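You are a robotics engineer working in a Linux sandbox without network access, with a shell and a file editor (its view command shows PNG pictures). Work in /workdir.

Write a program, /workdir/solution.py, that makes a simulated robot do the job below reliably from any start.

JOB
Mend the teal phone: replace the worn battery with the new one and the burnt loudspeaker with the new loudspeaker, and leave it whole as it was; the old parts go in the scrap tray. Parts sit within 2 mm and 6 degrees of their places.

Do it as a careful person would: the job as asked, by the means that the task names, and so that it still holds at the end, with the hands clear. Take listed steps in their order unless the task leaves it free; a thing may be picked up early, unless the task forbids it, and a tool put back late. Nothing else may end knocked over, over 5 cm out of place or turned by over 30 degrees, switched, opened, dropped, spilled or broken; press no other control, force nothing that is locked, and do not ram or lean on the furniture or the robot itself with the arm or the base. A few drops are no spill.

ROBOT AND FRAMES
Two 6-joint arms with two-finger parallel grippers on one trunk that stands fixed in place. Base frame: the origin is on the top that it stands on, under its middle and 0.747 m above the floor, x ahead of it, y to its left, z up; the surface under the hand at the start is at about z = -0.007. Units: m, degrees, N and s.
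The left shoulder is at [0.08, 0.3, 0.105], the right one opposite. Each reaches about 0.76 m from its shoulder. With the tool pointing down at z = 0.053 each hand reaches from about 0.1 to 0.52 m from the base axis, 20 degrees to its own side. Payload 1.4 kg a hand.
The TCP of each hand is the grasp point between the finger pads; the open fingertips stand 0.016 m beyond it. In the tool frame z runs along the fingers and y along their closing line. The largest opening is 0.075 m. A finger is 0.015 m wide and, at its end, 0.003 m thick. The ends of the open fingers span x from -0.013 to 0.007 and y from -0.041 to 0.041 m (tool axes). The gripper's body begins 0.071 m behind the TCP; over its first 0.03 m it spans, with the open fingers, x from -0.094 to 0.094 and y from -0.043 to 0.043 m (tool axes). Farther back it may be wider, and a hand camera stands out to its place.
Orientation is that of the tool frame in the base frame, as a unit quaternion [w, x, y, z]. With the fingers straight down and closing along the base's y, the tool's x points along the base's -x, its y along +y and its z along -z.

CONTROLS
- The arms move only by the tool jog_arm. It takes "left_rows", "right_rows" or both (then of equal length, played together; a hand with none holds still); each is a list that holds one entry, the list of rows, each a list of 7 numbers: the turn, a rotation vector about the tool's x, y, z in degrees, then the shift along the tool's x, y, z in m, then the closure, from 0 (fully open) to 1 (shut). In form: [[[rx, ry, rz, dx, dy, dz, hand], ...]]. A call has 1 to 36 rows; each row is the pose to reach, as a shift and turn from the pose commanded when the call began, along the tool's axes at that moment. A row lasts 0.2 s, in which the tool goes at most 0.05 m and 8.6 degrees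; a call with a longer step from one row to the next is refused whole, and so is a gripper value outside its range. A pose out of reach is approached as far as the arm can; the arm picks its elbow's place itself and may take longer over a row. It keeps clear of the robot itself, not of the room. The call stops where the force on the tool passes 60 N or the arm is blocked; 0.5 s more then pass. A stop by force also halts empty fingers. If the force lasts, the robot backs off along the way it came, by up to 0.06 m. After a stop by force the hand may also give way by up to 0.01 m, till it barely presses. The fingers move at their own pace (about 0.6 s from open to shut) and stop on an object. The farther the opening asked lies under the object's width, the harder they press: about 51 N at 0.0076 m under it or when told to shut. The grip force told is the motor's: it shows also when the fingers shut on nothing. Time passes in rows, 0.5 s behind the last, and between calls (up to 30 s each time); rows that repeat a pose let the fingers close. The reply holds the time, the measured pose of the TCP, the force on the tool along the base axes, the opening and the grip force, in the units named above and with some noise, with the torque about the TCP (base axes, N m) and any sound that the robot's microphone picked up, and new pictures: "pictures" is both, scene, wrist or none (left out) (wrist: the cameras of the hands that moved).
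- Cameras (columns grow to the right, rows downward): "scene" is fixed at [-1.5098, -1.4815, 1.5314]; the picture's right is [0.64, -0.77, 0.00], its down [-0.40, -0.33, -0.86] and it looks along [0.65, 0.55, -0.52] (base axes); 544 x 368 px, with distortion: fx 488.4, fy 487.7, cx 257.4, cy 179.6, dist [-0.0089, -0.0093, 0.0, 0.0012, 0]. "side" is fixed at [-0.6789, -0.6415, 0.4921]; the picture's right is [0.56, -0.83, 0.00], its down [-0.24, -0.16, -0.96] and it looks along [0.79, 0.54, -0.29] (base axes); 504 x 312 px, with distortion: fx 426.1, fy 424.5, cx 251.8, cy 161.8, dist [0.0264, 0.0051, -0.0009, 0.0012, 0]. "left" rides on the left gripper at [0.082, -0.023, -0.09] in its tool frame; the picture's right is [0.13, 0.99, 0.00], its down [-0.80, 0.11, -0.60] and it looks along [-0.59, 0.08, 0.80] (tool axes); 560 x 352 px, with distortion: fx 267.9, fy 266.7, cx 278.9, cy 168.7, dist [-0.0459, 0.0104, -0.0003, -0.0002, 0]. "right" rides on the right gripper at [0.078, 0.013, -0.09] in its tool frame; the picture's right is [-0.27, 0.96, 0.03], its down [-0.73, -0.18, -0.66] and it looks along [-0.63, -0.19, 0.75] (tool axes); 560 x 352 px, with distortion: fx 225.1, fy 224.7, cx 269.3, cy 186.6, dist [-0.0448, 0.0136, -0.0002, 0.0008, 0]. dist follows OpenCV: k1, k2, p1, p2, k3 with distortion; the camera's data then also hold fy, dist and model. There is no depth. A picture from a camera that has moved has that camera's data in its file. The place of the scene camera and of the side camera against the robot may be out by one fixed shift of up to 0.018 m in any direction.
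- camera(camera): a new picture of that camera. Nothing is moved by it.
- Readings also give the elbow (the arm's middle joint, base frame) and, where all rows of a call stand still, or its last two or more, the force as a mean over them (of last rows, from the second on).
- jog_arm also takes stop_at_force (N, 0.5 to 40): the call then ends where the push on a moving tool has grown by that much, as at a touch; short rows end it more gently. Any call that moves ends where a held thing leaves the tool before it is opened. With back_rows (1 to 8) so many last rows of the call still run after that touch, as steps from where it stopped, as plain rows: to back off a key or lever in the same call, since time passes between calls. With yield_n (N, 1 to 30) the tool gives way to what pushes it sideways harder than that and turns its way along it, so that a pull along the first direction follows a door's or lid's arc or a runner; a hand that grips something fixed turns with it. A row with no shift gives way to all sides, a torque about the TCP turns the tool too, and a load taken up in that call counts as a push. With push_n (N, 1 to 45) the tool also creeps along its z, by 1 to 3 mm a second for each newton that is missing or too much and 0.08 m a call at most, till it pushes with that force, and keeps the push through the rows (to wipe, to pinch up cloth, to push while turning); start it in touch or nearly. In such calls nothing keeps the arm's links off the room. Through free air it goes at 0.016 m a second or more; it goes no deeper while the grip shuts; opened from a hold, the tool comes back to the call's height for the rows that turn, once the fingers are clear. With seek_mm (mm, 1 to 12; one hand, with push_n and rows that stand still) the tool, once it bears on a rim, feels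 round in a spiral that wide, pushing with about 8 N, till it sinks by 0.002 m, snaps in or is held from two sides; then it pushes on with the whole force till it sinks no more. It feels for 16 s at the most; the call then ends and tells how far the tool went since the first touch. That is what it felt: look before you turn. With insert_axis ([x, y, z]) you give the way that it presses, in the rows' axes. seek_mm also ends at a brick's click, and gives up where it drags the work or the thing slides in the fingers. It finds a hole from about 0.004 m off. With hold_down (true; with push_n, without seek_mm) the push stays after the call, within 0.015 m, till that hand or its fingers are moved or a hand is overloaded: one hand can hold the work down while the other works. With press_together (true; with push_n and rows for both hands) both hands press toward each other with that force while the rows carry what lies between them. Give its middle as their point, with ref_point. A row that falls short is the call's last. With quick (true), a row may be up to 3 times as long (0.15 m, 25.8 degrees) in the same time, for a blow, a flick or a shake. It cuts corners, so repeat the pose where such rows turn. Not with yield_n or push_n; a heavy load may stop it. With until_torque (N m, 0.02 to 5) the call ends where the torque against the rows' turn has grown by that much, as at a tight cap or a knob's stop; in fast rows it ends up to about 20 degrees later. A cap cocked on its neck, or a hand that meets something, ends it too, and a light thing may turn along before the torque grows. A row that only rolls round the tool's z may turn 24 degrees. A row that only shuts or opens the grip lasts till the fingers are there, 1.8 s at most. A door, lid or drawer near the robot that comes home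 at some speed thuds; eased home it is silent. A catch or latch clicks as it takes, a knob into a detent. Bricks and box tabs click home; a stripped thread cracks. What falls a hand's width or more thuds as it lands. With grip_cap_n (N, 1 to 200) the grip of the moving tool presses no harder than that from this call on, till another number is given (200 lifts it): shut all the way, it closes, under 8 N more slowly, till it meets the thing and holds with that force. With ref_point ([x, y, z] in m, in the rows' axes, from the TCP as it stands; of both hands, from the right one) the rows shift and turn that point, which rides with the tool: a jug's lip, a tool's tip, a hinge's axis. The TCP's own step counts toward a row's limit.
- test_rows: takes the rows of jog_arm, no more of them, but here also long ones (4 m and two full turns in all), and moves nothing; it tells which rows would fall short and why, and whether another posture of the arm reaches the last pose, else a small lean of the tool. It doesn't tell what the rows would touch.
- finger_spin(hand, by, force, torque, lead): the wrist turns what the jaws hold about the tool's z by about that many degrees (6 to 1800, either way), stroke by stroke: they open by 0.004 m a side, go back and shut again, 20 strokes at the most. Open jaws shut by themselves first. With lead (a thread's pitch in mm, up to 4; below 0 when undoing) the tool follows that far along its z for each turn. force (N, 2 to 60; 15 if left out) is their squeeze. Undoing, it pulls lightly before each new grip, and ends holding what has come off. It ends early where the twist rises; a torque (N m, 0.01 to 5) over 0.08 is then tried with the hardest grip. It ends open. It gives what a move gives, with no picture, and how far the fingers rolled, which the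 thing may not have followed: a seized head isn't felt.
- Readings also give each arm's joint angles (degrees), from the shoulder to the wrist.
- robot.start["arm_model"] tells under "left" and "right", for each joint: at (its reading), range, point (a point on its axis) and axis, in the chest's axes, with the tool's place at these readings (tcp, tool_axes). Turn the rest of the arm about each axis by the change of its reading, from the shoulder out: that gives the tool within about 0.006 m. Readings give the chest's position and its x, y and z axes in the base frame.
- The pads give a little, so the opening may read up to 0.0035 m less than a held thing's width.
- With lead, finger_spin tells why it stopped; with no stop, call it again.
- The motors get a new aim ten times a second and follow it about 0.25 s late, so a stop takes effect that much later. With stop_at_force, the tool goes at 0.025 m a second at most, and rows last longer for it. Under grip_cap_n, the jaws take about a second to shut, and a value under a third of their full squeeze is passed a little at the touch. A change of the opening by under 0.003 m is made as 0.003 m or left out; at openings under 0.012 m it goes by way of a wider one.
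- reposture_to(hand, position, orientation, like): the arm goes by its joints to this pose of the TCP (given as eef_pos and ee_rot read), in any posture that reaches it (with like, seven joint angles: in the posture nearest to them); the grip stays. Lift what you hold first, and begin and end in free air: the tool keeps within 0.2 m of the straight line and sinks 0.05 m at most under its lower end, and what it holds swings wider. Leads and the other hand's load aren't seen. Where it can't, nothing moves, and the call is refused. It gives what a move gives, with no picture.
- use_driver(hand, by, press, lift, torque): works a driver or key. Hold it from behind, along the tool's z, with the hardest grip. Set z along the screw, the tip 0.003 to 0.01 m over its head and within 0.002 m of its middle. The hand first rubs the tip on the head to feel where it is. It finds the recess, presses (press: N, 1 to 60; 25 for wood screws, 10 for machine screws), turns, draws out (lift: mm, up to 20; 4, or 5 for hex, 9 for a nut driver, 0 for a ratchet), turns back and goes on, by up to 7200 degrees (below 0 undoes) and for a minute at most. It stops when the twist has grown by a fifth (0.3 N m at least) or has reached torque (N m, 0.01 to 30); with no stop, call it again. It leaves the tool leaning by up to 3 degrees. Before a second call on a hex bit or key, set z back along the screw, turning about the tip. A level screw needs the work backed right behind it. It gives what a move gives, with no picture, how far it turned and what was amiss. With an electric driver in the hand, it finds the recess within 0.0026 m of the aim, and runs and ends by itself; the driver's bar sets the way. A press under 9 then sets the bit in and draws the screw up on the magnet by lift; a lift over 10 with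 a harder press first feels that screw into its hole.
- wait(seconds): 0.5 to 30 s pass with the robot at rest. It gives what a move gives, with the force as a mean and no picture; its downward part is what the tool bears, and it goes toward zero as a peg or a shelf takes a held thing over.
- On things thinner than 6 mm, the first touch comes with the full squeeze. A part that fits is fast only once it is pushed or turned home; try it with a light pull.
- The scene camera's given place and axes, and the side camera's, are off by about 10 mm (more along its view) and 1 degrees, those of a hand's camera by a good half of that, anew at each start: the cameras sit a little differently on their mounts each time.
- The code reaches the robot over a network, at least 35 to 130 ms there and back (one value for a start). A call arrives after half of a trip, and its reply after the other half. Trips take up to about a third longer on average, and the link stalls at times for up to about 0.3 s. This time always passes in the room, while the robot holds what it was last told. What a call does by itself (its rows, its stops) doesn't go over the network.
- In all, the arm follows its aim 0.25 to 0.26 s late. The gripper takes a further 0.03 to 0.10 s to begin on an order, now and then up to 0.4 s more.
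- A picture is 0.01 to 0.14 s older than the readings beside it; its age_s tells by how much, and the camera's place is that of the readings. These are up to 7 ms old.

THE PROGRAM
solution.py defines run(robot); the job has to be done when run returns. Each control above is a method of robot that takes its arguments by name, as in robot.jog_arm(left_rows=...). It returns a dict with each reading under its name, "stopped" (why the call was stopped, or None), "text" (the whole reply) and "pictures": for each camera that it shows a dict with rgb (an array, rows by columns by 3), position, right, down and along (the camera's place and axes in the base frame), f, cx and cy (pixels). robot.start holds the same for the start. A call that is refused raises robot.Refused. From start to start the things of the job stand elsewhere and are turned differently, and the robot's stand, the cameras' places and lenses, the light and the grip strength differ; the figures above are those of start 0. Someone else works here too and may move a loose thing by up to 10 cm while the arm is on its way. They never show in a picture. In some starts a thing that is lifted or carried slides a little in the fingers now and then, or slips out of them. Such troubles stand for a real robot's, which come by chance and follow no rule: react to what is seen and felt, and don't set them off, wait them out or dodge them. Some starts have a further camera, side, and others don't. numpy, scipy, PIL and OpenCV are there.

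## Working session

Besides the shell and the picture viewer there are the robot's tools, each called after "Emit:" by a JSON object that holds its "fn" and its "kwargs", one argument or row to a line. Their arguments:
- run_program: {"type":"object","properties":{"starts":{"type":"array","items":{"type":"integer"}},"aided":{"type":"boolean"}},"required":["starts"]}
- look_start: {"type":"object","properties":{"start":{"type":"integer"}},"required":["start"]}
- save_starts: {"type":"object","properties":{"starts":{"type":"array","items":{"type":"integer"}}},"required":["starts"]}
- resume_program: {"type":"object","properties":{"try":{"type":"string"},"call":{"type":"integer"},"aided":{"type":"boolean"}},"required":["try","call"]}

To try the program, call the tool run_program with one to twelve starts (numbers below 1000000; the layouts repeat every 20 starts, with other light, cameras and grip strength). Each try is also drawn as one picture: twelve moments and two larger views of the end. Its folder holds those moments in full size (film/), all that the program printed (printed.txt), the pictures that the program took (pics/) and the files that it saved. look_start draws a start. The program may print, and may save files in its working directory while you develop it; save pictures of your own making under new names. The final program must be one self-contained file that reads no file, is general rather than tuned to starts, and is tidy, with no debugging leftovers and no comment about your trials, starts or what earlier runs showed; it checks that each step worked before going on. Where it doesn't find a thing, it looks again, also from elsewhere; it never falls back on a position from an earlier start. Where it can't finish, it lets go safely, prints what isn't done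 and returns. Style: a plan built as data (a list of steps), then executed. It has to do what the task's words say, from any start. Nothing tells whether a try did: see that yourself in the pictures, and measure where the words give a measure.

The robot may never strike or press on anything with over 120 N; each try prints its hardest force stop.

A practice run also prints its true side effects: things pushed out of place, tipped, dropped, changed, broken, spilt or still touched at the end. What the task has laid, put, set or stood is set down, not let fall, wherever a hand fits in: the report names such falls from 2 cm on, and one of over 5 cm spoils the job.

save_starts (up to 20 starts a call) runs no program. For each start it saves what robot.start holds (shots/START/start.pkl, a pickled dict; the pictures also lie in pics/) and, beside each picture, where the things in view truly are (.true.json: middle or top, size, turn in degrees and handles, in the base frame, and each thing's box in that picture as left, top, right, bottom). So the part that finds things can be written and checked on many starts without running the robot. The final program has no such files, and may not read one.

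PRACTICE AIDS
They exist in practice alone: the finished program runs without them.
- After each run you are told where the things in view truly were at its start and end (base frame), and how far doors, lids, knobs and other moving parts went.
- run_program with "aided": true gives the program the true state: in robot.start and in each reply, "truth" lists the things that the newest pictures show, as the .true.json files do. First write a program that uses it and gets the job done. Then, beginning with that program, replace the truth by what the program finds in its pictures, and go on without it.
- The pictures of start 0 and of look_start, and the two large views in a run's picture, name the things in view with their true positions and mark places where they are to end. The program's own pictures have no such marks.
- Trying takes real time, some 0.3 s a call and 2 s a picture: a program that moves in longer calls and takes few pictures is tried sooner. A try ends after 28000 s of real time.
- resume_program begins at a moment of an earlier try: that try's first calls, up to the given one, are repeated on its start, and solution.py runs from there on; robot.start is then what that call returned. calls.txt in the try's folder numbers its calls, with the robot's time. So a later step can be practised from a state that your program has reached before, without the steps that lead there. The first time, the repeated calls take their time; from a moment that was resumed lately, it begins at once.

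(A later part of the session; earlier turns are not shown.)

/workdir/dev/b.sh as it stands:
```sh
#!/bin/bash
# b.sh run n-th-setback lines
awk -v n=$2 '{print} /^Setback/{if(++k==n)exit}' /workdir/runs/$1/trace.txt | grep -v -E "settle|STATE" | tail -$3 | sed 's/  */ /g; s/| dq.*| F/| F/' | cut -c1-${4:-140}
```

```bash
cd /workdir; sed -n 520,1075p dev/final_057.py
```

```text
    def loosen(self, name, sigma):
        self.covariance[self.index[name], self.index[name]] += np.square(sigma)

    def spread(self, f, sigma):
        H = self.sensitivity(f)
        return H @ self.covariance @ H.T + np.diag(np.square(sigma))

    def update(self, f, sigma, outcome, left_over=0):
        """Takes in that f, give or take sigma, was found at outcome with the covariance left_over."""
        prior = self.spread(f, sigma)
        gain = self.covariance @ self.sensitivity(f).T @ inv(prior)
        start, pull = f(self.values), outcome - f(self.values)
        reached = outcome - np.square(sigma) * np.linalg.solve(prior, np.atleast_1d(outcome - start))
        for _ in range(3):
            pull = np.atleast_1d(pull + reached - f(self.changed(gain @ np.atleast_1d(pull))))
        self.values = self.changed(gain @ pull)
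        self.covariance -= gain @ (prior - left_over) @ gain.T
        self.covariance = (self.covariance + self.covariance.T) / 2


# --------------------------------------------------------------------------------------------- arm

FULL_OPENING = 75.2
STIFFNESS = np.array([1.4, 1.4, 1.4, 0.175, 0.175, 0.175])  # N m per degree
FRICTION = np.array([0.5, 1.3, 1.1, 1.2, 0.9, 0.9])  # how far an aim has to lead its joint
SAG = np.array([0.05, 0.3, 0.12, 0, 0.05, 0])  # where a joint rests against its aim
BACKLASH = np.array([0.06, 0, 0, 0, 0, 0])
FLEX = np.array([0, 0.06, 0.07, 0.2, 0.17, 0.09])  # share of the lead that the links give behind the motors
SHAKE = np.array([0.72, 1.8, -1.25, 1.8, 1.2, 1.2])  # swing of the aims that overcomes the friction
BREAKAWAY = np.array([0.6, 2.25, 1.25, 1.45, 1.45, 1.0])  # height of a short pulse that just moves a joint
SCATTER = np.array([0.1, 0.06, 0.08, 0.06, 0.05, 0.05])  # how far a joint strays from where a pulse should take it
RINGING = np.array([1, -1, 1, -1, 1, -1, 0.7, -0.4, 0])


class Arm:
    """Drives one arm by joint aims and keeps its latest readings."""

    def __init__(self, robot, name):
        self.robot, self.name, self.side = robot, name, 1 if name == "left" else -1
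        self.sounds, self.opening, self.links = "", FULL_OPENING, np.zeros(6)
        self.shoulder, self.parking, self.has_touched = np.array([60, 300 * self.side]), 0, False
        self.start_afresh(robot.start)

    def start_afresh(self, reply):
        self.read(reply)
        self.aim, self.aim_is_sure = self.angles, True
        self.threshold = {way: BREAKAWAY.copy() for way in (1, -1)}

    def read(self, reply):
        """Joint angles, refined by the pose of the tool, which is read more finely."""
        def reading(key):
            return np.array(reply[f"{self.name}_{key}"], float)

        tool = shift(*1000 * reading("eef_pos"))
        tool[:3, :3] = Rotation.from_quat(np.roll(reading("ee_rot"), -1)).as_matrix()
        angles = np.delete(reading("joint angles"), 2)
        hand, J = forward(angles, self.side)
        weighted = J.T * [0.1, 0.1, 0.1, 0.5, 0.5, 0.5]
        self.angles = angles + np.linalg.solve(weighted @ J + np.eye(6), weighted @ pose_error(tool @ TCP_TO_HAND, hand))
        self.links = np.clip(self.links, self.angles - BACKLASH, self.angles + BACKLASH)
        self.gap, self.force = 1000 * reading("finger_gap"), reading("wrist_force")
        self.sounds += str(reply.get("heard") or "")

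    @property
    def heard_snap(self):
        return self.sounds.rfind("snap") > self.sounds.rfind("pop")

    @property
    def bent(self):
        return self.links + 0.45 * np.tanh(FLEX * (self.angles - self.aim) / 0.45)

    def tool(self, angles):
        return forward(angles, self.side)[0] @ inv(TCP_TO_HAND)

    def rows(self, aims):
        """The argument that has the robot go through joint aims."""
        steps = [untwist(inv(self.tool(self.aim)) @ self.tool(aim)) for aim in aims]
        closure = 1 - self.opening / FULL_OPENING
        return {f"{self.name}_rows": [[np.r_[step[3:], step[:3] / 1000, closure].tolist() for step in steps]]}

    def clears_robot(self, angles):
        return "no clear posture" not in self.robot.test_rows(**self.rows([angles]))["text"]

    def play(self, aims):
        """Plays joint aims, five a second, till they have all run or a call is cut short."""
        for first in range(0, len(aims), 36):
            chunk = aims[first:first + 36]
            reply = self.robot.jog_arm(**self.rows(chunk), quick=True)
            self.read(reply)
            self.aim = np.array(chunk[-1])
            if reply["stopped"] or any("out of reach" in key for key in reply):
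                self.aim, self.aim_is_sure = self.angles, False
                return

    def reset_aim(self):
        """Makes the commanded pose a known one again, which a stop of either arm has changed."""
        aim, self.aim_is_sure = np.clip(self.angles - SAG, JOINT_LOW, JOINT_HIGH), False
        tool = self.tool(aim)
        with suppress(self.robot.Refused):
            reply = self.robot.reposture_to(
                hand=self.name, position=(tool[:3, 3] / 1000).tolist(), like=np.insert(aim, 2, 0).tolist(),
                orientation=np.roll(Rotation.from_matrix(tool[:3, :3]).as_quat(), 1).tolist())
            self.start_afresh(reply)
            self.aim = aim

    def open(self, opening):
        self.opening = float(np.clip(opening, 0, FULL_OPENING))
        self.play([self.aim] * 3)

    def relax(self):
        self.play(np.linspace(self.aim, self.angles - SAG, 4)[1:])

    def follow(self, path):
        """Moves through joint angles, each aim leading its joint by the friction."""
        ways = np.clip(np.diff([self.angles, *path], axis=0) * len(path) / 0.15, -1, 1)
        aims = np.array(path) + ways * (FRICTION + BACKLASH) - SAG
        self.play([self.angles + 0.8 * ways[0] * FRICTION - SAG, *aims, aims[-1], aims[-1], path[-1] - SAG])

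    def shake(self, rest, swing):
        """Frees the joints of their friction by a small vibration that dies away at rest."""
        self.play(rest - SAG + np.outer(RINGING, swing * SHAKE))

    def settle(self, goal, tolerance):
        """Eases the hand to within a tolerance of its pose at goal, by those joints that add the least scatter."""
        J = forward(goal, self.side)[1] / np.array(tolerance)[:, None]

        def outlook(used):
            step = np.linalg.lstsq(J * used, J @ error, rcond=None)[0] * used
            scatter = (J * J).sum(0) @ (used * SCATTER ** 2 + (0.1 * step) ** 2)
            return norm(J @ (error - step)) ** 2 + scatter * min(1, attempt / 3), used, step

        for attempt in range(8):
            error = goal - self.bent
            if abs(J @ error).max() < 1:
                return
            choices = product((0, 1) if abs(error[0]) > 2.5 * SCATTER[0] else (0,), *[(0, 1)] * 5)
            self.tap(min(map(outlook, list(choices)[1:]))[2])

    def tap(self, step):
        """Inches joints on by short pulses; learns from the outcome what it takes to break each one free."""
        ways, start = np.sign(step) * (abs(step) > 0.03), self.angles
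        step = ways ** 2 * (self.links + step + ways * BACKLASH - start)
        ahead, back = self.threshold[1], self.threshold[-1]
        rest = step + 0.25 * (ahead - back)
        peak = np.select([ways > 0, ways < 0], [step + ahead, step - back], rest)
        self.play([start - SAG + lead for lead in (peak, rest) * 3])
        for way, threshold in self.threshold.items():
            short = (start + step - self.angles) * way * (ways == way)
            threshold += np.clip(short / (1 + abs(step)), -0.3, 0.2)
            threshold[:] = np.clip(threshold, 0, np.minimum(2.3 * BREAKAWAY, 3 * BREAKAWAY - self.threshold[-way]))


# ------------------------------------------------------------------------------------------- world

PLAY = np.array([0.22, 0.1, 0.1, 0.2, 0.2, 0.15])
FAIR_SCORE, GOOD_SCORE, SURE_SCORE = 0.32, 0.42, 0.58
CELL = 4
MAT, DARK, BRIGHT, RED = range(4)


class Bench:
    """A map of what the bench shows from above: bare mat, dark things, bright things and the red tray."""

    def __init__(self, z):
        self.points = bench_points(CELL, z)
        self.votes = np.zeros(self.points.shape[:2] + (4,), np.float32)

    def kinds(self, view, camera, before):
        image, shown = view.colours_at(apply(inv(camera), self.points), before)
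        mat = norm(image / (norm(image, axis=2, keepdims=True) + 1) - view.mat / norm(view.mat), axis=2) < 0.13
        red = image[..., 0] > 1.8 * image[..., 1:].max(2)
        bright = image.mean(2) > 0.65 * np.percentile(view.image.mean(2), 99)
        return np.eye(4)[np.select([mat, red, bright], [MAT, RED, BRIGHT], DARK)] * shown[..., None]

    def add(self, view, camera, before):
        distance = norm(self.points - camera[:3, 3], axis=2, keepdims=True)
        self.votes += self.kinds(view, camera, before) * (distance < 620) * (300 / distance) ** 4

    def share(self, kind):
        return self.votes[..., kind] / (self.votes.sum(2) + 1e-6)

    def at(self, grid, points):
        return nearest(grid, (points[..., :2] - self.points[0, 0, :2]) / CELL)

    def peaks(self, grid, count):
        grid, found = np.float32(grid), []
        for _ in range(count):
            column, row = cv2.minMaxLoc(grid)[3]
            found.append(self.points[row, column, :2].astype(float))
            cv2.circle(grid, (column, row), 80 // CELL, -1, -1)
        return found


def depth_in(mask):
    """How far each cell of the map lies inside a mask."""
    return CELL * cv2.distanceTransform(np.uint8(mask), cv2.DIST_L2, 5)


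class World:
    """What is known of the things and the hands, kept up by the hand cameras."""

    def __init__(self, robot):
        self.robot, self.belief = robot, Belief()
        self.arms = [Arm(robot, "left"), Arm(robot, "right")]
        self.seated = ["worn battery", "burnt speaker", "upper cover", "lower cover", "shell"]
        self.loose, self.held, self.failed_routes = set(), {}, []
        self.last_angles = {arm.name: arm.angles for arm in self.arms}
        self.belief.define("scale", lambda _: np.zeros(1), [2.6])
        self.belief.define("table", lambda _: np.array([-6.0]), [5])
        self.bench, self.tray = Bench(self.table + 10), None
        self.open_ground, self.past_edge = (np.eye(4), -np.inf, np.inf), None
        for arm in self.arms:
            picture = robot.start["pictures"][arm.name]
            camera = shift(*1000 * np.array(picture["position"]))
            camera[:3, :3] = Rotation.from_matrix(np.c_[picture["right"], picture["down"], picture["along"]]).as_matrix()
            self.belief.define(arm.name + " mount", lambda _: inv(forward(arm.angles, arm.side)[0]) @ camera,
                               [4, 4, 6, 0.4, 0.4, 0.4])
            self.belief.define(arm.name + " offset", lambda _: np.zeros(6), [1.2, 1.5, 2, 3, 2.5, 2.5])
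            self.belief.define(arm.name + " play", lambda _: np.zeros(6), PLAY)

    @property
    def size(self):
        return 1 + self.belief.values["scale"][0] / 100

    @property
    def table(self):
        return self.belief.values["table"][0]

    def other(self, arm):
        return self.arms[arm is self.arms[0]]

    def offset(self, arm, values=None):
        values = values or self.belief.values
        return values[arm.name + " offset"] + values[arm.name + " play"]

    def hand(self, arm, values=None):
        return forward(arm.bent + self.offset(arm, values), arm.side)[0]

    def camera(self, arm, values=None):
        return self.hand(arm, values) @ (values or self.belief.values)[arm.name + " mount"]

    def seat(self, part, values=None):
        values = values or self.belief.values
        return values["phone"] @ shift(*apply(zoom(values["scale"][0]), SEATS[part]))

    def pose(self, thing, values=None):
        values = values or self.belief.values
        if thing in self.seated:
            return self.seat(thing, values)
        for arm in self.arms:
            if self.held.get(arm.name) == thing:
                return self.hand(arm, values) @ values[thing]
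        return values[thing]

    def along_hand(self, part, sigma):
        """An uncertainty along the axes of a hand, in the axes of the part that it holds."""
        return (np.reshape(sigma, (2, 3)) @ abs(self.belief.values[part][:3, :3])).ravel()

    def attach(self, arm, part):
        """Notes that the fingers have shut on a part, which sets it square between them."""
        def hold(values):
            x, _, z, _, pitch, _ = untwist(inv(self.hand(arm, values)) @ self.pose(part, values) @ inv(square))
            return twist([x, 0, z, 0, pitch, 0]) @ square

        square = turn("z", 90 * round(heading(inv(self.hand(arm)) @ self.pose(part)) / 90))
        self.belief.define(part, hold, np.zeros(6))
        self.belief.loosen(part, self.along_hand(part, [0.7, 0.2, 0.4, 0.7, 1.5, 0.5]))
        self.forget(part)
        self.held[arm.name] = part

    def detach(self, part):
        """Notes that a part now lies loose about where it was held or seated."""
        self.belief.define(part, lambda values: self.pose(part, values), [1, 1, 1, 1.5, 1.5, 1.5])
        self.forget(part)
        self.loose.add(part)

    def fasten(self, part):
        self.forget(part)
        self.seated.append(part)

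    def forget(self, part):
        self.seated = [other for other in self.seated if other != part]
        self.held = {name: other for name, other in self.held.items() if other != part}
        self.loose.discard(part)

    def faces(self, thing):
        if thing != "phone":
            return drawing(thing)
        parts = sorted(self.seated, key=lambda part: SEATS[part][2])
        return drawing("holder") + drawing("frame") + [
            face for part in parts for face in placed(drawing(part), shift(*SEATS[part]))]

    def picture(self, arm):
        """Takes a picture; the arm's play is known the less the farther it has moved since the last one."""
        kept = np.exp(-(abs(arm.angles - self.last_angles[arm.name]).max() + 3) / 40)
        self.belief.define(arm.name + " play", lambda values: kept * values[arm.name + " play"],
                           PLAY * np.sqrt(1 - kept ** 2))
        self.last_angles[arm.name] = arm.angles
        reply = self.robot.camera(camera=arm.name)
        return View(reply["pictures"][arm.name])

    def layers(self, arm, thing):
        """The faces behind a thing and before it, in camera axes."""
        to_camera, scale = inv(self.camera(arm)), zoom(self.belief.values["scale"][0])
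        things = {thing, "phone", self.held.get(arm.name, thing), *self.loose}
        order = sorted(things, key=lambda name: self.pose(name)[2, 3] - 15 * (name == "phone"))
        drawn = [placed(self.faces(name), to_camera @ self.pose(name) @ scale) for name in order]
        drawn.append(placed(finger_faces(arm.gap), to_camera @ self.hand(arm)))
        return sum(drawn[:order.index(thing)], []), sum(drawn[order.index(thing) + 1:], [])

    def in_hand(self, arm):
        """The faces of the fingers and of what they hold, in camera axes."""
        values, part = self.belief.values, self.held.get(arm.name)
        faces = placed(drawing(part), values[part] @ zoom(values["scale"][0])) if part else []
        return placed(faces + finger_faces(arm.gap), inv(values[arm.name + " mount"]))

    def see_fingers(self, arm, view):
        def seen(values):
            return np.r_[untwist(mount @ inv(values[arm.name + " mount"])), 0]

        mount, noise = self.belief.values[arm.name + " mount"], [0.2, 0.1, 0.2, 0.1, 0.1, 0.1, 0.01]
        found = fit(view, [], finger_faces(arm.gap), [], inv(mount), 0, self.belief.spread(seen, noise))
        if found.score > GOOD_SCORE:
            self.belief.update(seen, noise, found.change, found.covariance)
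        return found.score > GOOD_SCORE

    def match(self, arm, view, thing):
        """Fits a thing's drawing to the picture and takes the outcome in; gives the score."""
        def seen(values):
            return np.r_[untwist(inv(self.camera(arm, values) @ pose) @ self.pose(thing, values)), values["scale"] - scale]

        pose, scale = inv(self.camera(arm)) @ self.pose(thing), self.belief.values["scale"][0]
        behind, before = self.layers(arm, thing)
        noise = np.r_[0.05, 0.05, 0.1, np.array([12, 12, 4, 25]) / radius("frame" if thing == "phone" else thing)]
        found = fit(view, behind, self.faces(thing), before, pose, scale, self.belief.spread(seen, noise))
        self.belief.update(seen, noise, found.change, found.covariance)
        return found.score * min(1, found.share / (0.03 if thing == "phone" else 0.35 if thing in self.held.values() else 0.55))

    def best_match(self, arm, view, thing, guesses, least, enough, margin):
        """Matches a thing after each guess (a change of the belief) and keeps the best outcome; gives its score or 0."""
        start, best, best_score = self.belief, self.belief, 0
        for guess in guesses:
            self.belief = deepcopy(start)
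            guess()
            score = self.match(arm, view, thing)
            if score > max(least, best_score + margin):
                best, best_score = self.belief, score
            if score > enough:
                break
        self.belief = best
        return best_score

    def spot(self, arm, view, thing, heights, allowed):
        """Looks for a thing anywhere in a picture, with its top near one of the heights over the bench."""
        def suppose(place):
            def level(values):
                camera = self.camera(arm, values)
                ray, z = camera[:3, :3] @ seen[:3, 3], values["table"][0] + height * (1 + values["scale"][0] / 100)
                return flat(*camera[:3, 3] + ray * (z - camera[2, 3]) / ray[2], heading(camera @ seen))

            seen, height = inv(self.camera(arm)) @ place, place[2, 3] - self.table
            return lambda: self.belief.define(thing, level, [8, 8, 0.4, 0.2, 0.2, 7] if thing == "phone" else [5, 5, 7, 2, 2, 7])

        name = thing if thing != "phone" else "shell" if "shell" in self.seated else "frame"
        places = [place @ turn("z", yaw) for height in heights for place in
                  likely_places(view, self.camera(arm), name, self.table + height, self.in_hand(arm), allowed)
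                  for yaw in (0, 180)]
        return self.best_match(arm, view, thing, [suppose(place) for place in places], GOOD_SCORE, 1, 0)

    def see(self, arm, view, thing):
        """Follows a thing in a picture; where it matches badly, the thing or the arm may have shifted."""
        def loosened(amount):
            if thing == "phone":
                return lambda: self.belief.loosen(arm.name + " play", amount * PLAY)
            sigma = [1, 1, 0.3, 0.2, 0.2, 1] if thing in self.loose else self.along_hand(thing, [1, 0.1, 0.3, 0.2, 1.5, 0.3])
            return lambda: self.belief.loosen(thing, amount * np.array(sigma))

        return self.best_match(arm, view, thing, [loosened(0.2), loosened(4)], FAIR_SCORE, SURE_SCORE, 0.06)

    def look(self, arm, *things):
        view = self.picture(arm)
        return all([self.see(arm, view, thing) for thing in things])


# ------------------------------------------------------------------------------------------ motion

WRIST = np.array([44, 0, 183])
CARRY_HEIGHT = 58
ROUGH = np.array([1.0, 1.0, 1.2, 1.2, 1.2, 1.0])
EXACT = np.array([0.3, 0.3, 0.5, 0.8, 0.8, 0.3])


class Setback(Exception):
    """Something has not gone as it should."""


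def require(condition, complaint):
    if not condition:
        raise Setback(complaint)


def within_limits(q):
    return bool(np.all((q > JOINT_LOW) & (q < JOINT_HIGH)))


def angles_for(world, arm, pose):
    """The joint readings at which the hand is at a pose."""
    return inverse(pose, arm.side) - world.offset(arm)


def reach(arm, xy):
    return norm(np.asarray(xy)[:2] - arm.shoulder)


def raised(world, pose):
    return shift(z=max(0, world.table + CARRY_HEIGHT - pose[2, 3])) @ pose


def drawn_back(world, xy):
    """A place, or the nearest one on open ground."""
    frame, low, high = world.open_ground
    return apply(frame, np.clip(apply(inv(frame), [*xy, 0]), low, high))[:2]


def is_open(world, xy):
    return norm(drawn_back(world, xy) - xy) < 1


def line(arm, start, end, pace):
    """Joint angles that take the wrist along a straight line that skirts the shoulder, pace millimetres a row."""
    a, b = forward(start, arm.side)[0], forward(end, arm.side)[0]
    rows, path = int(max(norm(b[:3, 3] - a[:3, 3]) / pace, abs(end - start).max() / 8) + 0.99), []
    for t in np.arange(1, rows + 1) / max(rows, 1):
        q = start + t * (end - start)
        T = forward(q, arm.side)[0]
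        swung, direct = apply(T, WRIST), apply(a + t * (b - a), WRIST)
        too_near = max(0, min(reach(arm, swung), 250) / reach(arm, direct) - 1)
        direct[:2] += too_near * (direct[:2] - arm.shoulder)
        straight = inverse(shift(*direct - swung) @ T, arm.side, q)
        path.append(np.clip(q if np.isnan(straight).any() else straight, JOINT_LOW, JOINT_HIGH))
    return path


def check_hold(world, arm):
    part = world.held.get(arm.name)
    if part and arm.gap < GRIPS[part].width * world.size - 5:
        world.detach(part)
        raise Setback(f"the {part} slipped out of the fingers")


def move(world, arm, *poses, pace=30):
    """Goes to the last pose by way of those before it that the arm reaches."""
    path, stations = [arm.angles], [angles_for(world, arm, pose) for pose in poses]
    require(not np.isnan(stations[-1]).any(), "a place is out of reach")
    for q in stations:
        path += [] if np.isnan(q).any() else line(arm, path[-1], q, pace)
    if len(path) > 1:
        arm.follow(path[1:])
    check_hold(world, arm)
    require(abs(arm.angles - path[-1]).max() < 6, f"the {arm.name} arm was stopped on its way")


def travel(world, arm, pose):
    """Goes up and across to a pose in free air."""
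    start, end = raised(world, world.hand(arm)), raised(world, pose)
    detour = [shift(*drawn_back(world, T[:2, 3]) - T[:2, 3]) @ T for T in (start, end)]
    move(world, arm, start, *detour * int(norm(end[:2, 3] - start[:2, 3]) > 90), end)
    if not all(each.aim_is_sure for each in world.arms):
        for each in world.arms:
            each.reset_aim()


def post(arm, bearing):
    """A high pose near the shoulder, turned outward by bearing."""
    return flat(*arm.shoulder, 0, bearing * arm.side) @ shift(170, 0, 135)


def park(world, arm):
    if norm(world.hand(arm)[:3, 3] - post(arm, arm.parking)[:3, 3]) > 40:
        travel(world, arm, post(arm, arm.parking))


def bring_over(world, arm, pose):
    """Brings one hand over a pose, with the other one out of its way."""
    park(world, world.other(arm))
    travel(world, arm, pose)


def lookout(world, arm, xy, height=100):
    """A pose from which the camera sees a place on the bench, or as near to one as the arm gets."""
    bearing = np.degrees(np.arctan2(*(xy - arm.shoulder)[::-1]))
    for short in range(0, 600, 20):
        distance = max(reach(arm, xy) - short - 15, 170)
        pose = flat(*arm.shoulder, world.table + height, bearing) @ flat(distance, 0, 0, -0.3 * bearing)
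        pose = pose @ turn("y", -min(short / 3, 24))
        if within_limits(angles_for(world, arm, pose)):
            return pose
    return post(arm, 0)


def align(world, arm, goal, things, tolerance):
    """Looks and corrects in turn till the hand is at goal(), a pose that goes with the things in view."""
    for _ in range(6):
        angles = angles_for(world, arm, goal())
        require(abs(angles - arm.angles).max() < 15, "a place is out of reach")
        arm.settle(angles, tolerance)
        check_hold(world, arm)
        require(norm(pose_error(goal(), world.hand(arm))[:3]) < 6, f"something blocks the {arm.name} hand")
        seen = world.look(arm, *things)
        if not seen or all(abs(pose_error(goal(), world.hand(arm))) < 1.5 * tolerance):
            return
    require(norm(pose_error(goal(), world.hand(arm))[:2]) < 3, f"the {arm.name} hand doesn't settle at its place")


def push(world, arm, way, forces):
    """Presses (way -1) or pulls (way 1) straight along the vertical with each force in turn; gives the travel."""
    start = arm.angles
    J = forward(start + world.offset(arm), arm.side)[1]
    step, per_newton = np.linalg.solve(J, [0, 0, way, 0, 0, 0]), way * np.degrees(J[2]) / 1000 / STIFFNESS
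    for force in forces:
        arm.shake(start + 4 * step + force * per_newton, 1 if way > 0 else 0.7)
        yield way * J[2] @ (arm.angles - start)


def feel(world, arm, goal, things):
    """Touches down where the hand should meet something at goal(), and looks there; gives the arm's angles."""
    align(world, arm, lambda: shift(z=3) @ goal(), things, ROUGH)
    any(arm.force[2] > 4.5 for _ in push(world, arm, -1, (2, 6, 9)))
    world.look(arm, *things)
    return arm.bent


def note_contact(world, arm, goal, sigma):
    world.belief.update(lambda values: goal(values)[2:3, 3] - world.hand(arm, values)[2, 3], [sigma], 0)


# ------------------------------------------------------------------------------------------ search


def nearer_arm(world, xy):
    return min(world.arms, key=lambda arm: reach(arm, xy))


def look_at(world, xy):
    """Has the nearer hand take a picture of a place on the bench."""
    arm = nearer_arm(world, xy)
    if arm.name not in world.held:
        arm.opening = FULL_OPENING
    bring_over(world, arm, lookout(world, arm, xy))
    return arm, world.picture(arm)


def chart(world, arm, bearings):
    """Swings a hand round its shoulder and enters what it sees in the map of the bench."""
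    for bearing in bearings:
```

```bash
cd /workdir/dev; ./b.sh 058_start221 1 40 150
```

```text
 fit new speaker -0.01 -0.03 0.04 -1.84 -0.06 0.08 1.46 score 0.55 share 0.53
 fit new speaker 0.01 -0.07 0.13 -4.86 -0.03 0.40 0.22 score 0.55 share 0.53
 #297 play l n6 t477 p 294.6 -59.5 50.1 | F -2.2 3.6 -0.8 | gap 13.0 
 #298 picture left
 fit phone -1.10 0.94 -0.32 0.16 0.06 -0.06 0.30 score 0.71 share 0.96
 fit new speaker -0.00 -0.01 0.04 -1.21 -0.08 0.10 1.25 score 0.52 share 0.52
 fit new speaker 0.03 -0.04 0.14 -4.11 -0.11 0.38 0.18 score 0.52 share 0.53
 #299 play l n6 t479 p 295.1 -59.7 42.3 | F 1.5 -2.6 0.1 | gap 13.0 
 #300 picture left
 fit phone 0.10 -0.86 0.85 -0.11 -0.23 -0.11 0.13 score 0.70 share 0.95
 fit new speaker -0.01 -0.12 0.05 -1.64 -0.00 0.09 1.87 score 0.50 share 0.53
 fit new speaker 0.03 -0.12 0.19 -5.29 0.02 0.45 0.24 score 0.50 share 0.53
 ALIGN -0.12 -0.52 0.24 0.86 -0.12 -0.14
 #301 play l n6 t482 p 293.9 -59.7 39.3 | F 0.7 -1.9 0.7 | gap 13.0 
 #302 play l n6 t483 p 294.4 -59.1 39.2 | F 0.3 0.4 -0.8 | gap 13.0 
 #303 play l n6 t485 p 294.8 -59.0 39.2 | F 0.1 0.5 -0.3 | gap 13.0 
 #304 play l n6 t487 p 295.2 -58.6 39.1 | F -1.0 0.8 0.5 | gap 13.0 
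 #305 play l n6 t489 p 295.1 -58.9 39.2 | F -0.5 0.6 -0.2 | gap 13.0 
 #306 play l n6 t491 p 294.8 -59.0 39.1 | F -0.7 0.4 -0.4 | gap 13.0 
 #307 play l n6 t492 p 294.6 -59.4 39.1 | F -1.7 0.6 0.3 | gap 13.0 
 #308 play l n6 t494 p 294.8 -59.2 39.1 | F -2.0 1.8 -0.3 | gap 13.0 
 #309 picture left
 fit phone -1.04 0.06 -0.19 0.12 0.10 -0.06 0.17 score 0.71 share 0.95
 fit new speaker 0.00 0.13 -0.01 -0.50 -0.00 0.10 0.53 score 0.47 share 0.53
 fit new speaker 0.06 0.10 -0.03 -2.17 -0.06 0.43 -0.16 score 0.49 share 0.53
 ALIGN -0.18 -1.22 -0.61 0.09 -0.27 -0.02
 #310 play l n6 t496 p 294.1 -58.7 38.7 | F -1.5 3.5 -0.7 | gap 13.0 
 #311 play l n6 t498 p 294.4 -59.7 39.0 | F 0.9 -0.9 0.2 | gap 13.0 
 #312 play l n6 t500 p 294.1 -59.6 38.8 | F 0.3 1.7 -0.6 | gap 13.0 
 #313 play l n6 t502 p 294.3 -59.4 38.8 | F -0.1 1.9 -0.4 | gap 13.0 
 #314 play l n6 t504 p 293.7 -59.6 38.7 | F -1.8 3.3 -1.3 | gap 13.0 
 #315 play l n6 t505 p 294.0 -59.7 39.0 | F -1.2 2.0 -1.2 | gap 13.0 
 #316 play l n6 t507 p 293.9 -59.7 39.0 | F -1.8 2.8 -0.7 | gap 13.0 
 #317 play l n6 t509 p 293.8 -60.0 39.1 | F 0.5 0.5 -0.4 | gap 13.0 
 #318 picture left
 fit phone -0.24 -0.44 0.30 -0.03 -0.06 -0.06 0.10 score 0.70 share 0.94
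 fit new speaker 0.00 0.03 -0.00 -0.42 -0.05 0.10 0.50 score 0.48 share 0.53
 fit new speaker 0.05 -1.15 -0.34 8.81 0.01 0.14 -0.88 score 0.56 share 0.48
 ALIGN 0.16 -0.26 -0.21 -8.46 -1.32 0.06
Setback: a place is out of reach
```

```bash
cd /workdir; ls runs/057_start201/pics | head -5; ls runs/057_start201/pics | wc -l; awk '$2>315 && $2<570 {printf "%s%s ", ($4=="camera"?"\n"$1"@"$2":":""), ($4=="camera"?"":sprintf("%s%.1f",substr($4,1,1),$2-p)); p=$2}' runs/057_start201/calls.txt | tr '\n' '|' | cut -c1-2500
```

```text
000_left.json
000_left.png
000_right.json
000_right.png
000_scene.json
324
|198@315.1: j3.7 j4.2 |201@323.1: j2.0 |203@325.2: j1.8 j1.8 j1.8 j1.8 j1.7 j1.8 |210@335.9: j2.5 j2.4 j2.4 |214@343.2: j1.9 j1.6 |217@346.7: j1.9 j1.8 |220@350.4: j1.9 j1.8 j1.7 j1.8 |225@357.6: j1.5 |227@359.2: j2.3 |229@361.5: j4.1 |231@365.7: j2.0 |233@367.8: j2.0 j1.8 j1.8 j1.7 |238@375.2: j2.0 j1.8 j1.8 j1.8 |243@382.6: j2.7 j2.4 |246@387.7: j2.7 j2.4 j2.3 j1.2 j1.4 j1.9 |253@399.7: j5.4 |255@405.1: j2.1 |257@407.3: j1.8 |259@409.2: j2.5 j2.4 j2.3 |263@416.5: j2.0 j1.6 |266@420.2: j1.9 j1.8 |269@423.9: j2.0 j1.9 |272@427.8: j1.6 |274@429.4: j2.4 |276@431.8: j4.0 |278@435.9: j2.1 |280@438.1: j2.0 j1.8 |283@442.0: j2.1 j2.0 j1.7 j1.8 j1.8 j1.7 j1.8 j1.8 |292@456.7: j2.1 j1.8 j1.8 j1.7 j2.0 j2.0 j1.8 j1.9 |301@471.9: j2.1 j1.8 j1.7 j1.8 j1.8 j1.8 j1.7 j1.9 |310@486.5: j2.2 |312@488.7: j2.1 j1.9 j1.8 j1.7 j1.9 j1.8 j1.7 j1.8 j1.2 j2.0 |323@506.7: j1.4 j1.5 j5.2 r0.8 r0.8 j4.1 |330@520.6: j7.2 j4.8 |333@532.7: j2.4 j2.5 j1.2 j1.4 j2.8 |339@543.0: j5.1 j4.4 |342@552.6: j2.2 |344@554.9: j1.9 j1.7 |347@558.6: j2.4 j2.4 j2.4 |351@565.8: j2.0 j1.6 |354@569.5: 
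```

```bash
cd /workdir; cat dev/v.py | head -20; ls runs/057_start201/pics/*.png | sed 's/.*\///;s/.png//' | tr '\n' ' ' | cut -c1-1800
```

```text
# v.py cols scale run:call,call,... [crop=x0,y0,x1,y1]
from lib import *
cols,sc=int(sys.argv[1]),float(sys.argv[2]);ims=[];crop=None
for a in sys.argv[3:]:
    if a.startswith('crop='): crop=list(map(int,a[5:].split(',')));continue
    run,cs=a.split(':');P=[e for e in load(run) if e['kind']=='picture']
    for c in map(int,cs.split(',')):
        e=min(P,key=lambda e:abs(e['call']-c));im=e['o']['pictures'][e['arm']]['rgb'][::-1,::-1,::-1]
        if crop: im=im[crop[1]:crop[3],crop[0]:crop[2]]
        im=cv2.resize((255*(im/255.)**.75).astype(np.uint8),None,fx=sc,fy=sc,interpolation=cv2.INTER_CUBIC if sc>=1 else cv2.INTER_AREA)
        cv2.putText(im,f"{run} #{e['call']} {e['arm'][0]}",(3,14),0,0.45,(0,255,255),1);ims.append(im)
tile(ims,cols)
000_left 000_right 000_scene 000_side 002_left 005_left 007_left 010_right 012_right 015_right 017_right 020_right 024_right 026_right 028_right 031_right 034_right 036_right 039_right 041_left 044_left 046_left 049_left 051_left 054_left 056_left 059_right 061_right 065_left 068_left 070_left 073_left 077_right 080_right 083_right 087_right 090_right 094_right 102_right 105_right 112_right 115_right 122_right 124_right 126_right 130_right 135_right 138_right 141_right 143_right 150_right 153_right 155_right 158_right 164_right 166_right 169_right 172_right 178_right 181_right 183_right 188_right 193_right 195_right 199_right 202_right 208_right 210_right 213_right 216_right 218_right 220_right 224_right 227_right 233_right 237_left 239_left 246_left 251_left 254_left 257_left 262_left 265_left 267_left 269_left 271_left 276_left 282_left 285_left 293_left 295_left 297_left 299_left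 303_left 306_left 310_left 313_left 315_left 317_left 319_left 321_left 324_left 334_left 344_left 353_left 355_left 367_left 374_right 378_left 384_left 387_right 389_right 393_right 397_right 400_right 402_right 404_right 406_right 408_right 410_right 412_right 416_right 418_right 421_right 426_right 428_right 430_right 433_right 440_right 442_right 444_right 446_right 448_right 451_right 457_right 460_right 468_right 470_right 472_right 476_right 478_right 480_right 482_right 484_right 486_right 491_right 494_right 497_right 504_right 506_right 508_right 511_right 513_right 515_right 518_right 520_right 522_right 524_right 533_right 536_right 543_right 545_right 
```

```bash
cd /workdir; python3 - <<'E'
import cv2,numpy as np
ims=[]
for n in ['324_left','353_left','355_left','367_left']:
    im=cv2.imread(f'runs/057_start201/pics/{n}.png')[::-1,::-1].copy();im=(255*(im/255.)**.75).astype(np.uint8);cv2.putText(im,n,(3,14),0,0.5,(0,255,255),1);ims.append(im)
cv2.imwrite('pics/m2.png',np.vstack([np.hstack(ims[:2]),np.hstack(ims[2:])]))
E
```

```text
(no output)
```

View /workdir/pics/m2.png

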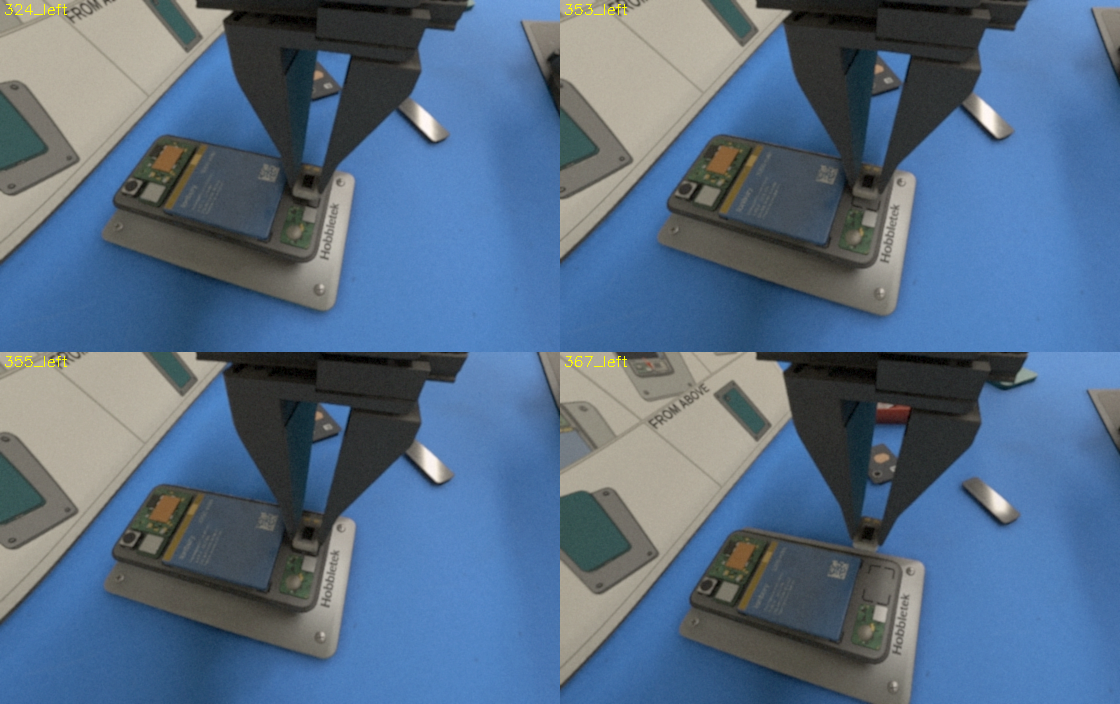

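```bash
cd /workdir; awk 'length>120 && !/# DEV/ {print FILENAME":"FNR": "$0}' src/*.py; sed -n 1075,1275p dev/final_057.py
```

```text
src/b_model.py:105:         Face(subdivide(np.pad(corners, [(0, 0), (0, 1)]), 2), np.float32(colour), 1) for colour, corners in PATCHES.get(name, [])]
src/c_vision.py:148:             values = sum(sample(image, (uv + k * self.normals[:, ::-1] * [1, -1])[:, None] + across) for k in (-1, 0, 1))
src/c_vision.py:156:         match = (seen * drawn * taper).sum((2, 3)) / np.sqrt(energy * ((seen ** 2 * taper).sum((2, 3)) + 0.2 * energy) + 1e-6)
src/c_vision.py:245:     seen = [np.pad(feature * shown[..., None], [(half, half), (half, half), (0, 0)]) for feature in edge_features(image, 1, 3)]
src/e_arm.py:39:         self.angles = angles + np.linalg.solve(weighted @ J + np.eye(6), weighted @ pose_error(tool @ TCP_TO_HAND, hand))
src/f_world.py:63:             camera[:3, :3] = Rotation.from_matrix(np.c_[picture["right"], picture["down"], picture["along"]]).as_matrix()
src/f_world.py:180:             return np.r_[untwist(inv(self.camera(arm, values) @ pose) @ self.pose(thing, values)), values["scale"] - scale]
src/f_world.py:188:         return found.score * min(1, found.share / (0.03 if thing == "phone" else 0.35 if thing in self.held.values() else 0.55))
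src/f_world.py:191:         """Matches a thing after each guess (a change of the belief) and keeps the best outcome; gives its score or 0."""
src/f_world.py:213:             return lambda: self.belief.define(thing, level, [8, 8, 0.4, 0.2, 0.2, 7] if thing == "phone" else [5, 5, 7, 2, 2, 7])
src/f_world.py:226:             sigma = [1, 1, 0.3, 0.2, 0.2, 1] if thing in self.loose else self.along_hand(thing, [1, 0.1, 0.3, 0.2, 1.5, 0.3])
src/h_search.py:42:     require(any(spotted(xy) and spotted(world.pose(thing)[:2, 3]) for xy in places), f"the {thing} is nowhere to be seen")
src/h_search.py:51:     likely = blur(world.bench.share(DARK) - world.bench.share(BRIGHT), 30 / CELL) * (abs(x - 320) < 150) * (abs(y) < 250)
src/h_search.py:52:     search(world, "phone", world.bench.peaks(likely, 4), lambda xy: [HEIGHT["phone"]], lambda points, xy: within(points, xy, 100))
src/i_skills.py:35:     return all(elbow_room(arm, T) > 40 or arm.clears_robot(angles_for(world, arm, T)) for T in (pose, raised(world, pose)))
src/i_skills.py:167:     """Pulls a gripped part off the phone; tells whether it came. A phone that comes along is pressed back on its holder."""
src/i_skills.py:295:         return lambda values=None: shift(z=height) @ world.seat(part, values) @ inv((values or world.belief.values)[part])
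    for bearing in bearings:
        travel(world, arm, post(arm, bearing))
        view = world.picture(arm)
        world.bench.add(view, world.camera(arm), world.in_hand(arm))
    return view


def survey(world):
    """Learns where the cameras sit against the fingers and roughly maps the bench."""
    for arm in world.arms:
        seen = []
        for arm.opening, bearings in ((FULL_OPENING, [-35]), (50, [-65]), (25, [0])):
            seen.append(world.see_fingers(arm, chart(world, arm, bearings)))
        require(any(seen), f"the {arm.name} camera doesn't show its fingers")


def search(world, thing, places, heights, allowed):
    """Looks for a thing around one place after another, and makes sure of it from right above."""
    def spotted(xy):
        return world.spot(*look_at(world, xy), thing, heights(xy), lambda points: allowed(points, xy))

    require(any(spotted(xy) and spotted(world.pose(thing)[:2, 3]) for xy in places), f"the {thing} is nowhere to be seen")


def within(points, xy, distance):
    return norm(points[..., :2] - xy, axis=-1) < distance


def find_phone(world):
    x, y = world.bench.points[..., 0], world.bench.points[..., 1]
    likely = blur(world.bench.share(DARK) - world.bench.share(BRIGHT), 30 / CELL) * (abs(x - 320) < 150) * (abs(y) < 250)
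    search(world, "phone", world.bench.peaks(likely, 4), lambda xy: [HEIGHT["phone"]], lambda points, xy: within(points, xy, 100))


def mark_open_ground(world):
    """Bounds the ground for the hands: tall things stand behind the phone, and the mat may end at a wall."""
    phone = world.pose("phone")
    frame = flat(*phone[:2, 3], 0, (heading(phone) + 90) % 180 - 90)
    _, patches = cv2.connectedComponents(np.uint8(world.bench.share(MAT) > 0.5))
    largest = np.bincount(np.r_[patches[patches > 0], 1]).argmax()
    mat = apply(inv(frame), world.bench.points[patches == largest])
    right, left = np.percentile(np.r_[mat[:, 1], 0], [0.5, 99.5])
    world.open_ground = frame, (-np.inf, min(right + 130, -380), 0), (50, max(left - 130, 380), 0)
    for arm in world.arms:
        arm.parking = max(bearing * is_open(world, post(arm, bearing)[:2, 3]) for bearing in range(0, 46, 5))


def check_phone(world):
    if not world.see(*look_at(world, world.pose("phone")[:2, 3]), "phone"):
        find_phone(world)


def calibrate(world):
    """Learns the errors of both arms from views of the phone, then maps the bench anew."""
    xy = world.pose("phone")[:2, 3]
    world.bench = Bench(world.table + 10)
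    for arm in sorted(world.arms, key=lambda arm: reach(arm, xy)):
        arm.opening, seen = FULL_OPENING, []
        for height, swing in ((110, 0), (80, 25), (65, -25)):
            pose = lookout(world, arm, xy, height) @ turn("z", swing * arm.side)
            if within_limits(angles_for(world, arm, pose)):
                bring_over(world, arm, pose)
                seen.append(world.look(arm, "phone"))
        require(any(seen), f"the {arm.name} camera doesn't show the phone")
        chart(world, arm, np.linspace(-65, arm.parking, 4))


def mark_far_edge(world):
    """Notes how far each cell of the map lies past the bare mat's far edge, where the leaflet and the like rise."""
    bench, x = world.bench, world.bench.points[..., 0]
    ground = blur(bench.share(MAT) + bench.share(RED) - bench.share(DARK) - bench.share(BRIGHT), 2) > 0
    ground |= apply(inv(world.open_ground[0]), bench.points)[..., 0] < 100
    world.past_edge = x - cv2.erode((x * ground).max(1, keepdims=True), np.ones((15, 1)))


def chart_tray(world, bench):
    """Takes the tray's pose from a map, if the whole tray shows in it."""
    red = cv2.morphologyEx(np.uint8(bench.share(RED) > 0.5), cv2.MORPH_OPEN, np.ones((4, 4)))
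    if red.sum() * CELL ** 2 < 2000:
        world.tray = None
        return False
    cells = bench.points[red > 0][:, :2]
    middle = bench.peaks(blur(np.float32(red), 50 / CELL), 1)[0]
    middle, sides, yaw = cv2.minAreaRect(cells[norm(cells - middle, axis=1) < 150])
    world.tray = flat(*middle, world.table + 4, yaw + 90 * (sides[1] > sides[0]))
    return 135 < max(sides) < 205 and 100 < min(sides) < 160


def see_tray(world, arm, view):
    bench = Bench(world.table + 22)
    bench.add(view, world.camera(arm), world.in_hand(arm))
    return chart_tray(world, bench)


def tray_is_there(world, arm):
    """Tells whether the camera shows the tray where it was, as far as the hand leaves it in sight."""
    kinds = world.bench.kinds(world.picture(arm), world.camera(arm), world.in_hand(arm))
    beyond = (abs(apply(inv(world.tray), world.bench.points))[..., :2] - (82, 60)).max(2)
    inside, outside = kinds[beyond < -18].sum(0), kinds[(beyond > 25) & (beyond < 80)].sum(0)
    return inside[MAT] + outside[RED] + 5 < 0.1 * inside[RED]


def find_tray(world):
    if world.tray is None:
        chart_tray(world, world.bench)
    for xy in SWEEP:
        if see_tray(world, *look_at(world, drawn_back(world, xy if world.tray is None else world.tray[:2, 3]))):
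            return
    raise Setback("the scrap tray is nowhere to be seen")


SWEEP = np.array([(x, y) for y in (330, 170, 10, -150, -310) for x in (220, 370)], float)


def haunts(world, part):
    """The places to look for a part, the likeliest first."""
    if part in world.belief.values:
        xy = world.pose(part)[:2, 3]
        yield from [xy] + [drawn_back(world, xy + step) for step in ((-60, 0), (0, 70), (0, -70))]
    yield from [world.pose(other)[:2, 3] for other in sorted(world.loose) if other.startswith("new")]
    bright = world.bench.share(BRIGHT)
    islands = blur(bright, 25 / CELL) - 1.5 * blur(1 - world.bench.share(MAT), 70 / CELL)
    yield from [drawn_back(world, xy) for xy in world.bench.peaks(islands, 2) + list(SWEEP)]


def find(world, part):
    """Finds a loose part: on its rest, on the bench or, if it has slipped, on the phone."""
    def heights(xy):
        on_phone = part in world.loose and within(xy, world.pose("phone")[:2, 3], 120)
        return [13 if part.startswith("new") else 9] + [HEIGHT["phone"]] * int(on_phone)

    def allowed(points, xy):
        taken = [within(points, world.pose(twin)[:2, 3], 15) for twin in twins]
        return (world.bench.at(cluttered, points) < 70) & within(points, xy, 170) & ~np.any(taken, 0)

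    twins = [other for other in [*world.loose, *world.seated] if other != part and radius(other) == radius(part)]
    cluttered = depth_in(world.bench.share(BRIGHT) > 0.3)
    search(world, part, list(haunts(world, part)), heights, allowed)
    world.loose.add(part)


# ---------------------------------------------------------------------------------------- handling

# The hand's turn against the part, the width between the fingers, how deep they go, the room beside each of them,
# and how high over its seat the part comes to rest before it is pressed home.
Grip = namedtuple("Grip", "yaw width depth room proud")
GRIPS = {"shell": Grip(0, 61.65, 5, 6, 1.6),
         "upper cover": Grip(0, 56, 3.2, 5, 1.5), "lower cover": Grip(0, 56, 3.2, 5, 1.5),
         "worn battery": Grip(0, 49.65, 2.4, 3.5, 1.3), "new battery": Grip(0, 49.65, 2.4, 5, 1.3),
         "burnt speaker": Grip(90, 13.3, 2.3, 2.2, 1.2), "new speaker": Grip(90, 13.3, 2, 2.2, 1.2)}
PAD_GIVE = 0.85
GRIPPER_CORE = [(17, 20, 45), (17, -20, 45), (-50, 0, 120)]
GRIPPER_FRONT = [(94, y, 87) for y in (-45, 45)]
Route = namedtuple("Route", "arm hold goal")


def holds(part):
    """Poses of a hand on a part, in the part's axes; a leaning hand reaches farther out or nearer in."""
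    grip = GRIPS[part]
    for pitch, yaw in product(sorted(range(-30, 31, 6), key=abs), (grip.yaw, grip.yaw + 180)):
        corner = 7 * abs(np.sin(np.radians(pitch)))
        yield flat(0, 0, corner - grip.depth, yaw) @ shift(1 + pitch / 9) @ turn("y", -pitch)


def elbow_room(arm, pose):
    """Roughly how far a hand at a pose keeps off its shoulder and the trunk."""
    core = apply(pose, GRIPPER_CORE)
    return min(np.hypot(norm(core[:, :2] - xy, axis=1), np.maximum(core[:, 2] - top, 0)).min() - width
               for xy, top, width in ((arm.shoulder, 78, 118), ((0, 0), 60, 100)))


def is_clear(world, arm, pose):
    """Where a pose is near the robot's body, asks the robot whether the arm gets there and up from there."""
    return all(elbow_room(arm, T) > 40 or arm.clears_robot(angles_for(world, arm, T)) for T in (pose, raised(world, pose)))


def strain(world, arm, pose):
    """How awkward a hand pose is; infinite where the arm can't get to it from above."""
    room = elbow_room(arm, pose)
    if room < -25 or reach(arm, pose[:, 3]) > 580:
        return np.inf
    angles = [angles_for(world, arm, T) for T in (pose, raised(world, pose))]
    if not all(map(within_limits, angles)):
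        return np.inf
    front, (_, _, elbow, wrist, _, roll) = apply(pose, GRIPPER_FRONT), angles[1]
    jut = max(world.bench.at(world.past_edge, front) - 0.4 * (front[:, 2] - world.table)) + 8
    posture = ((elbow - 100) / 50) ** 2 + (wrist / 84) ** 12 + (roll / 95) ** 4
    return posture + 3 * np.exp(-room / 16) + np.clip(jut / 6, 0, 12)


def best_route(world, part, start, goals):
    """The easiest way to take a part from start to one of the goals (pose and cost) in one hold, or None."""
    options = [(arm, hold) for arm in world.arms for hold in holds(part)]
    if start is None:
        options = [(arm, inv(world.belief.values[part])) for arm in world.arms if world.held.get(arm.name) == part]
    best, least = None, np.inf
    for arm, hold in options:
        doubt = sum(0.5 + np.allclose(hold, route.hold) for route in world.failed_routes if route.arm is arm)
        taking = 0 if start is None else strain(world, arm, start @ hold) + lean(hold) / 8 + doubt
        for goal, cost in goals:
            if taking + cost < least and (cost := cost + taking + strain(world, arm, goal @ hold)) < least:
```

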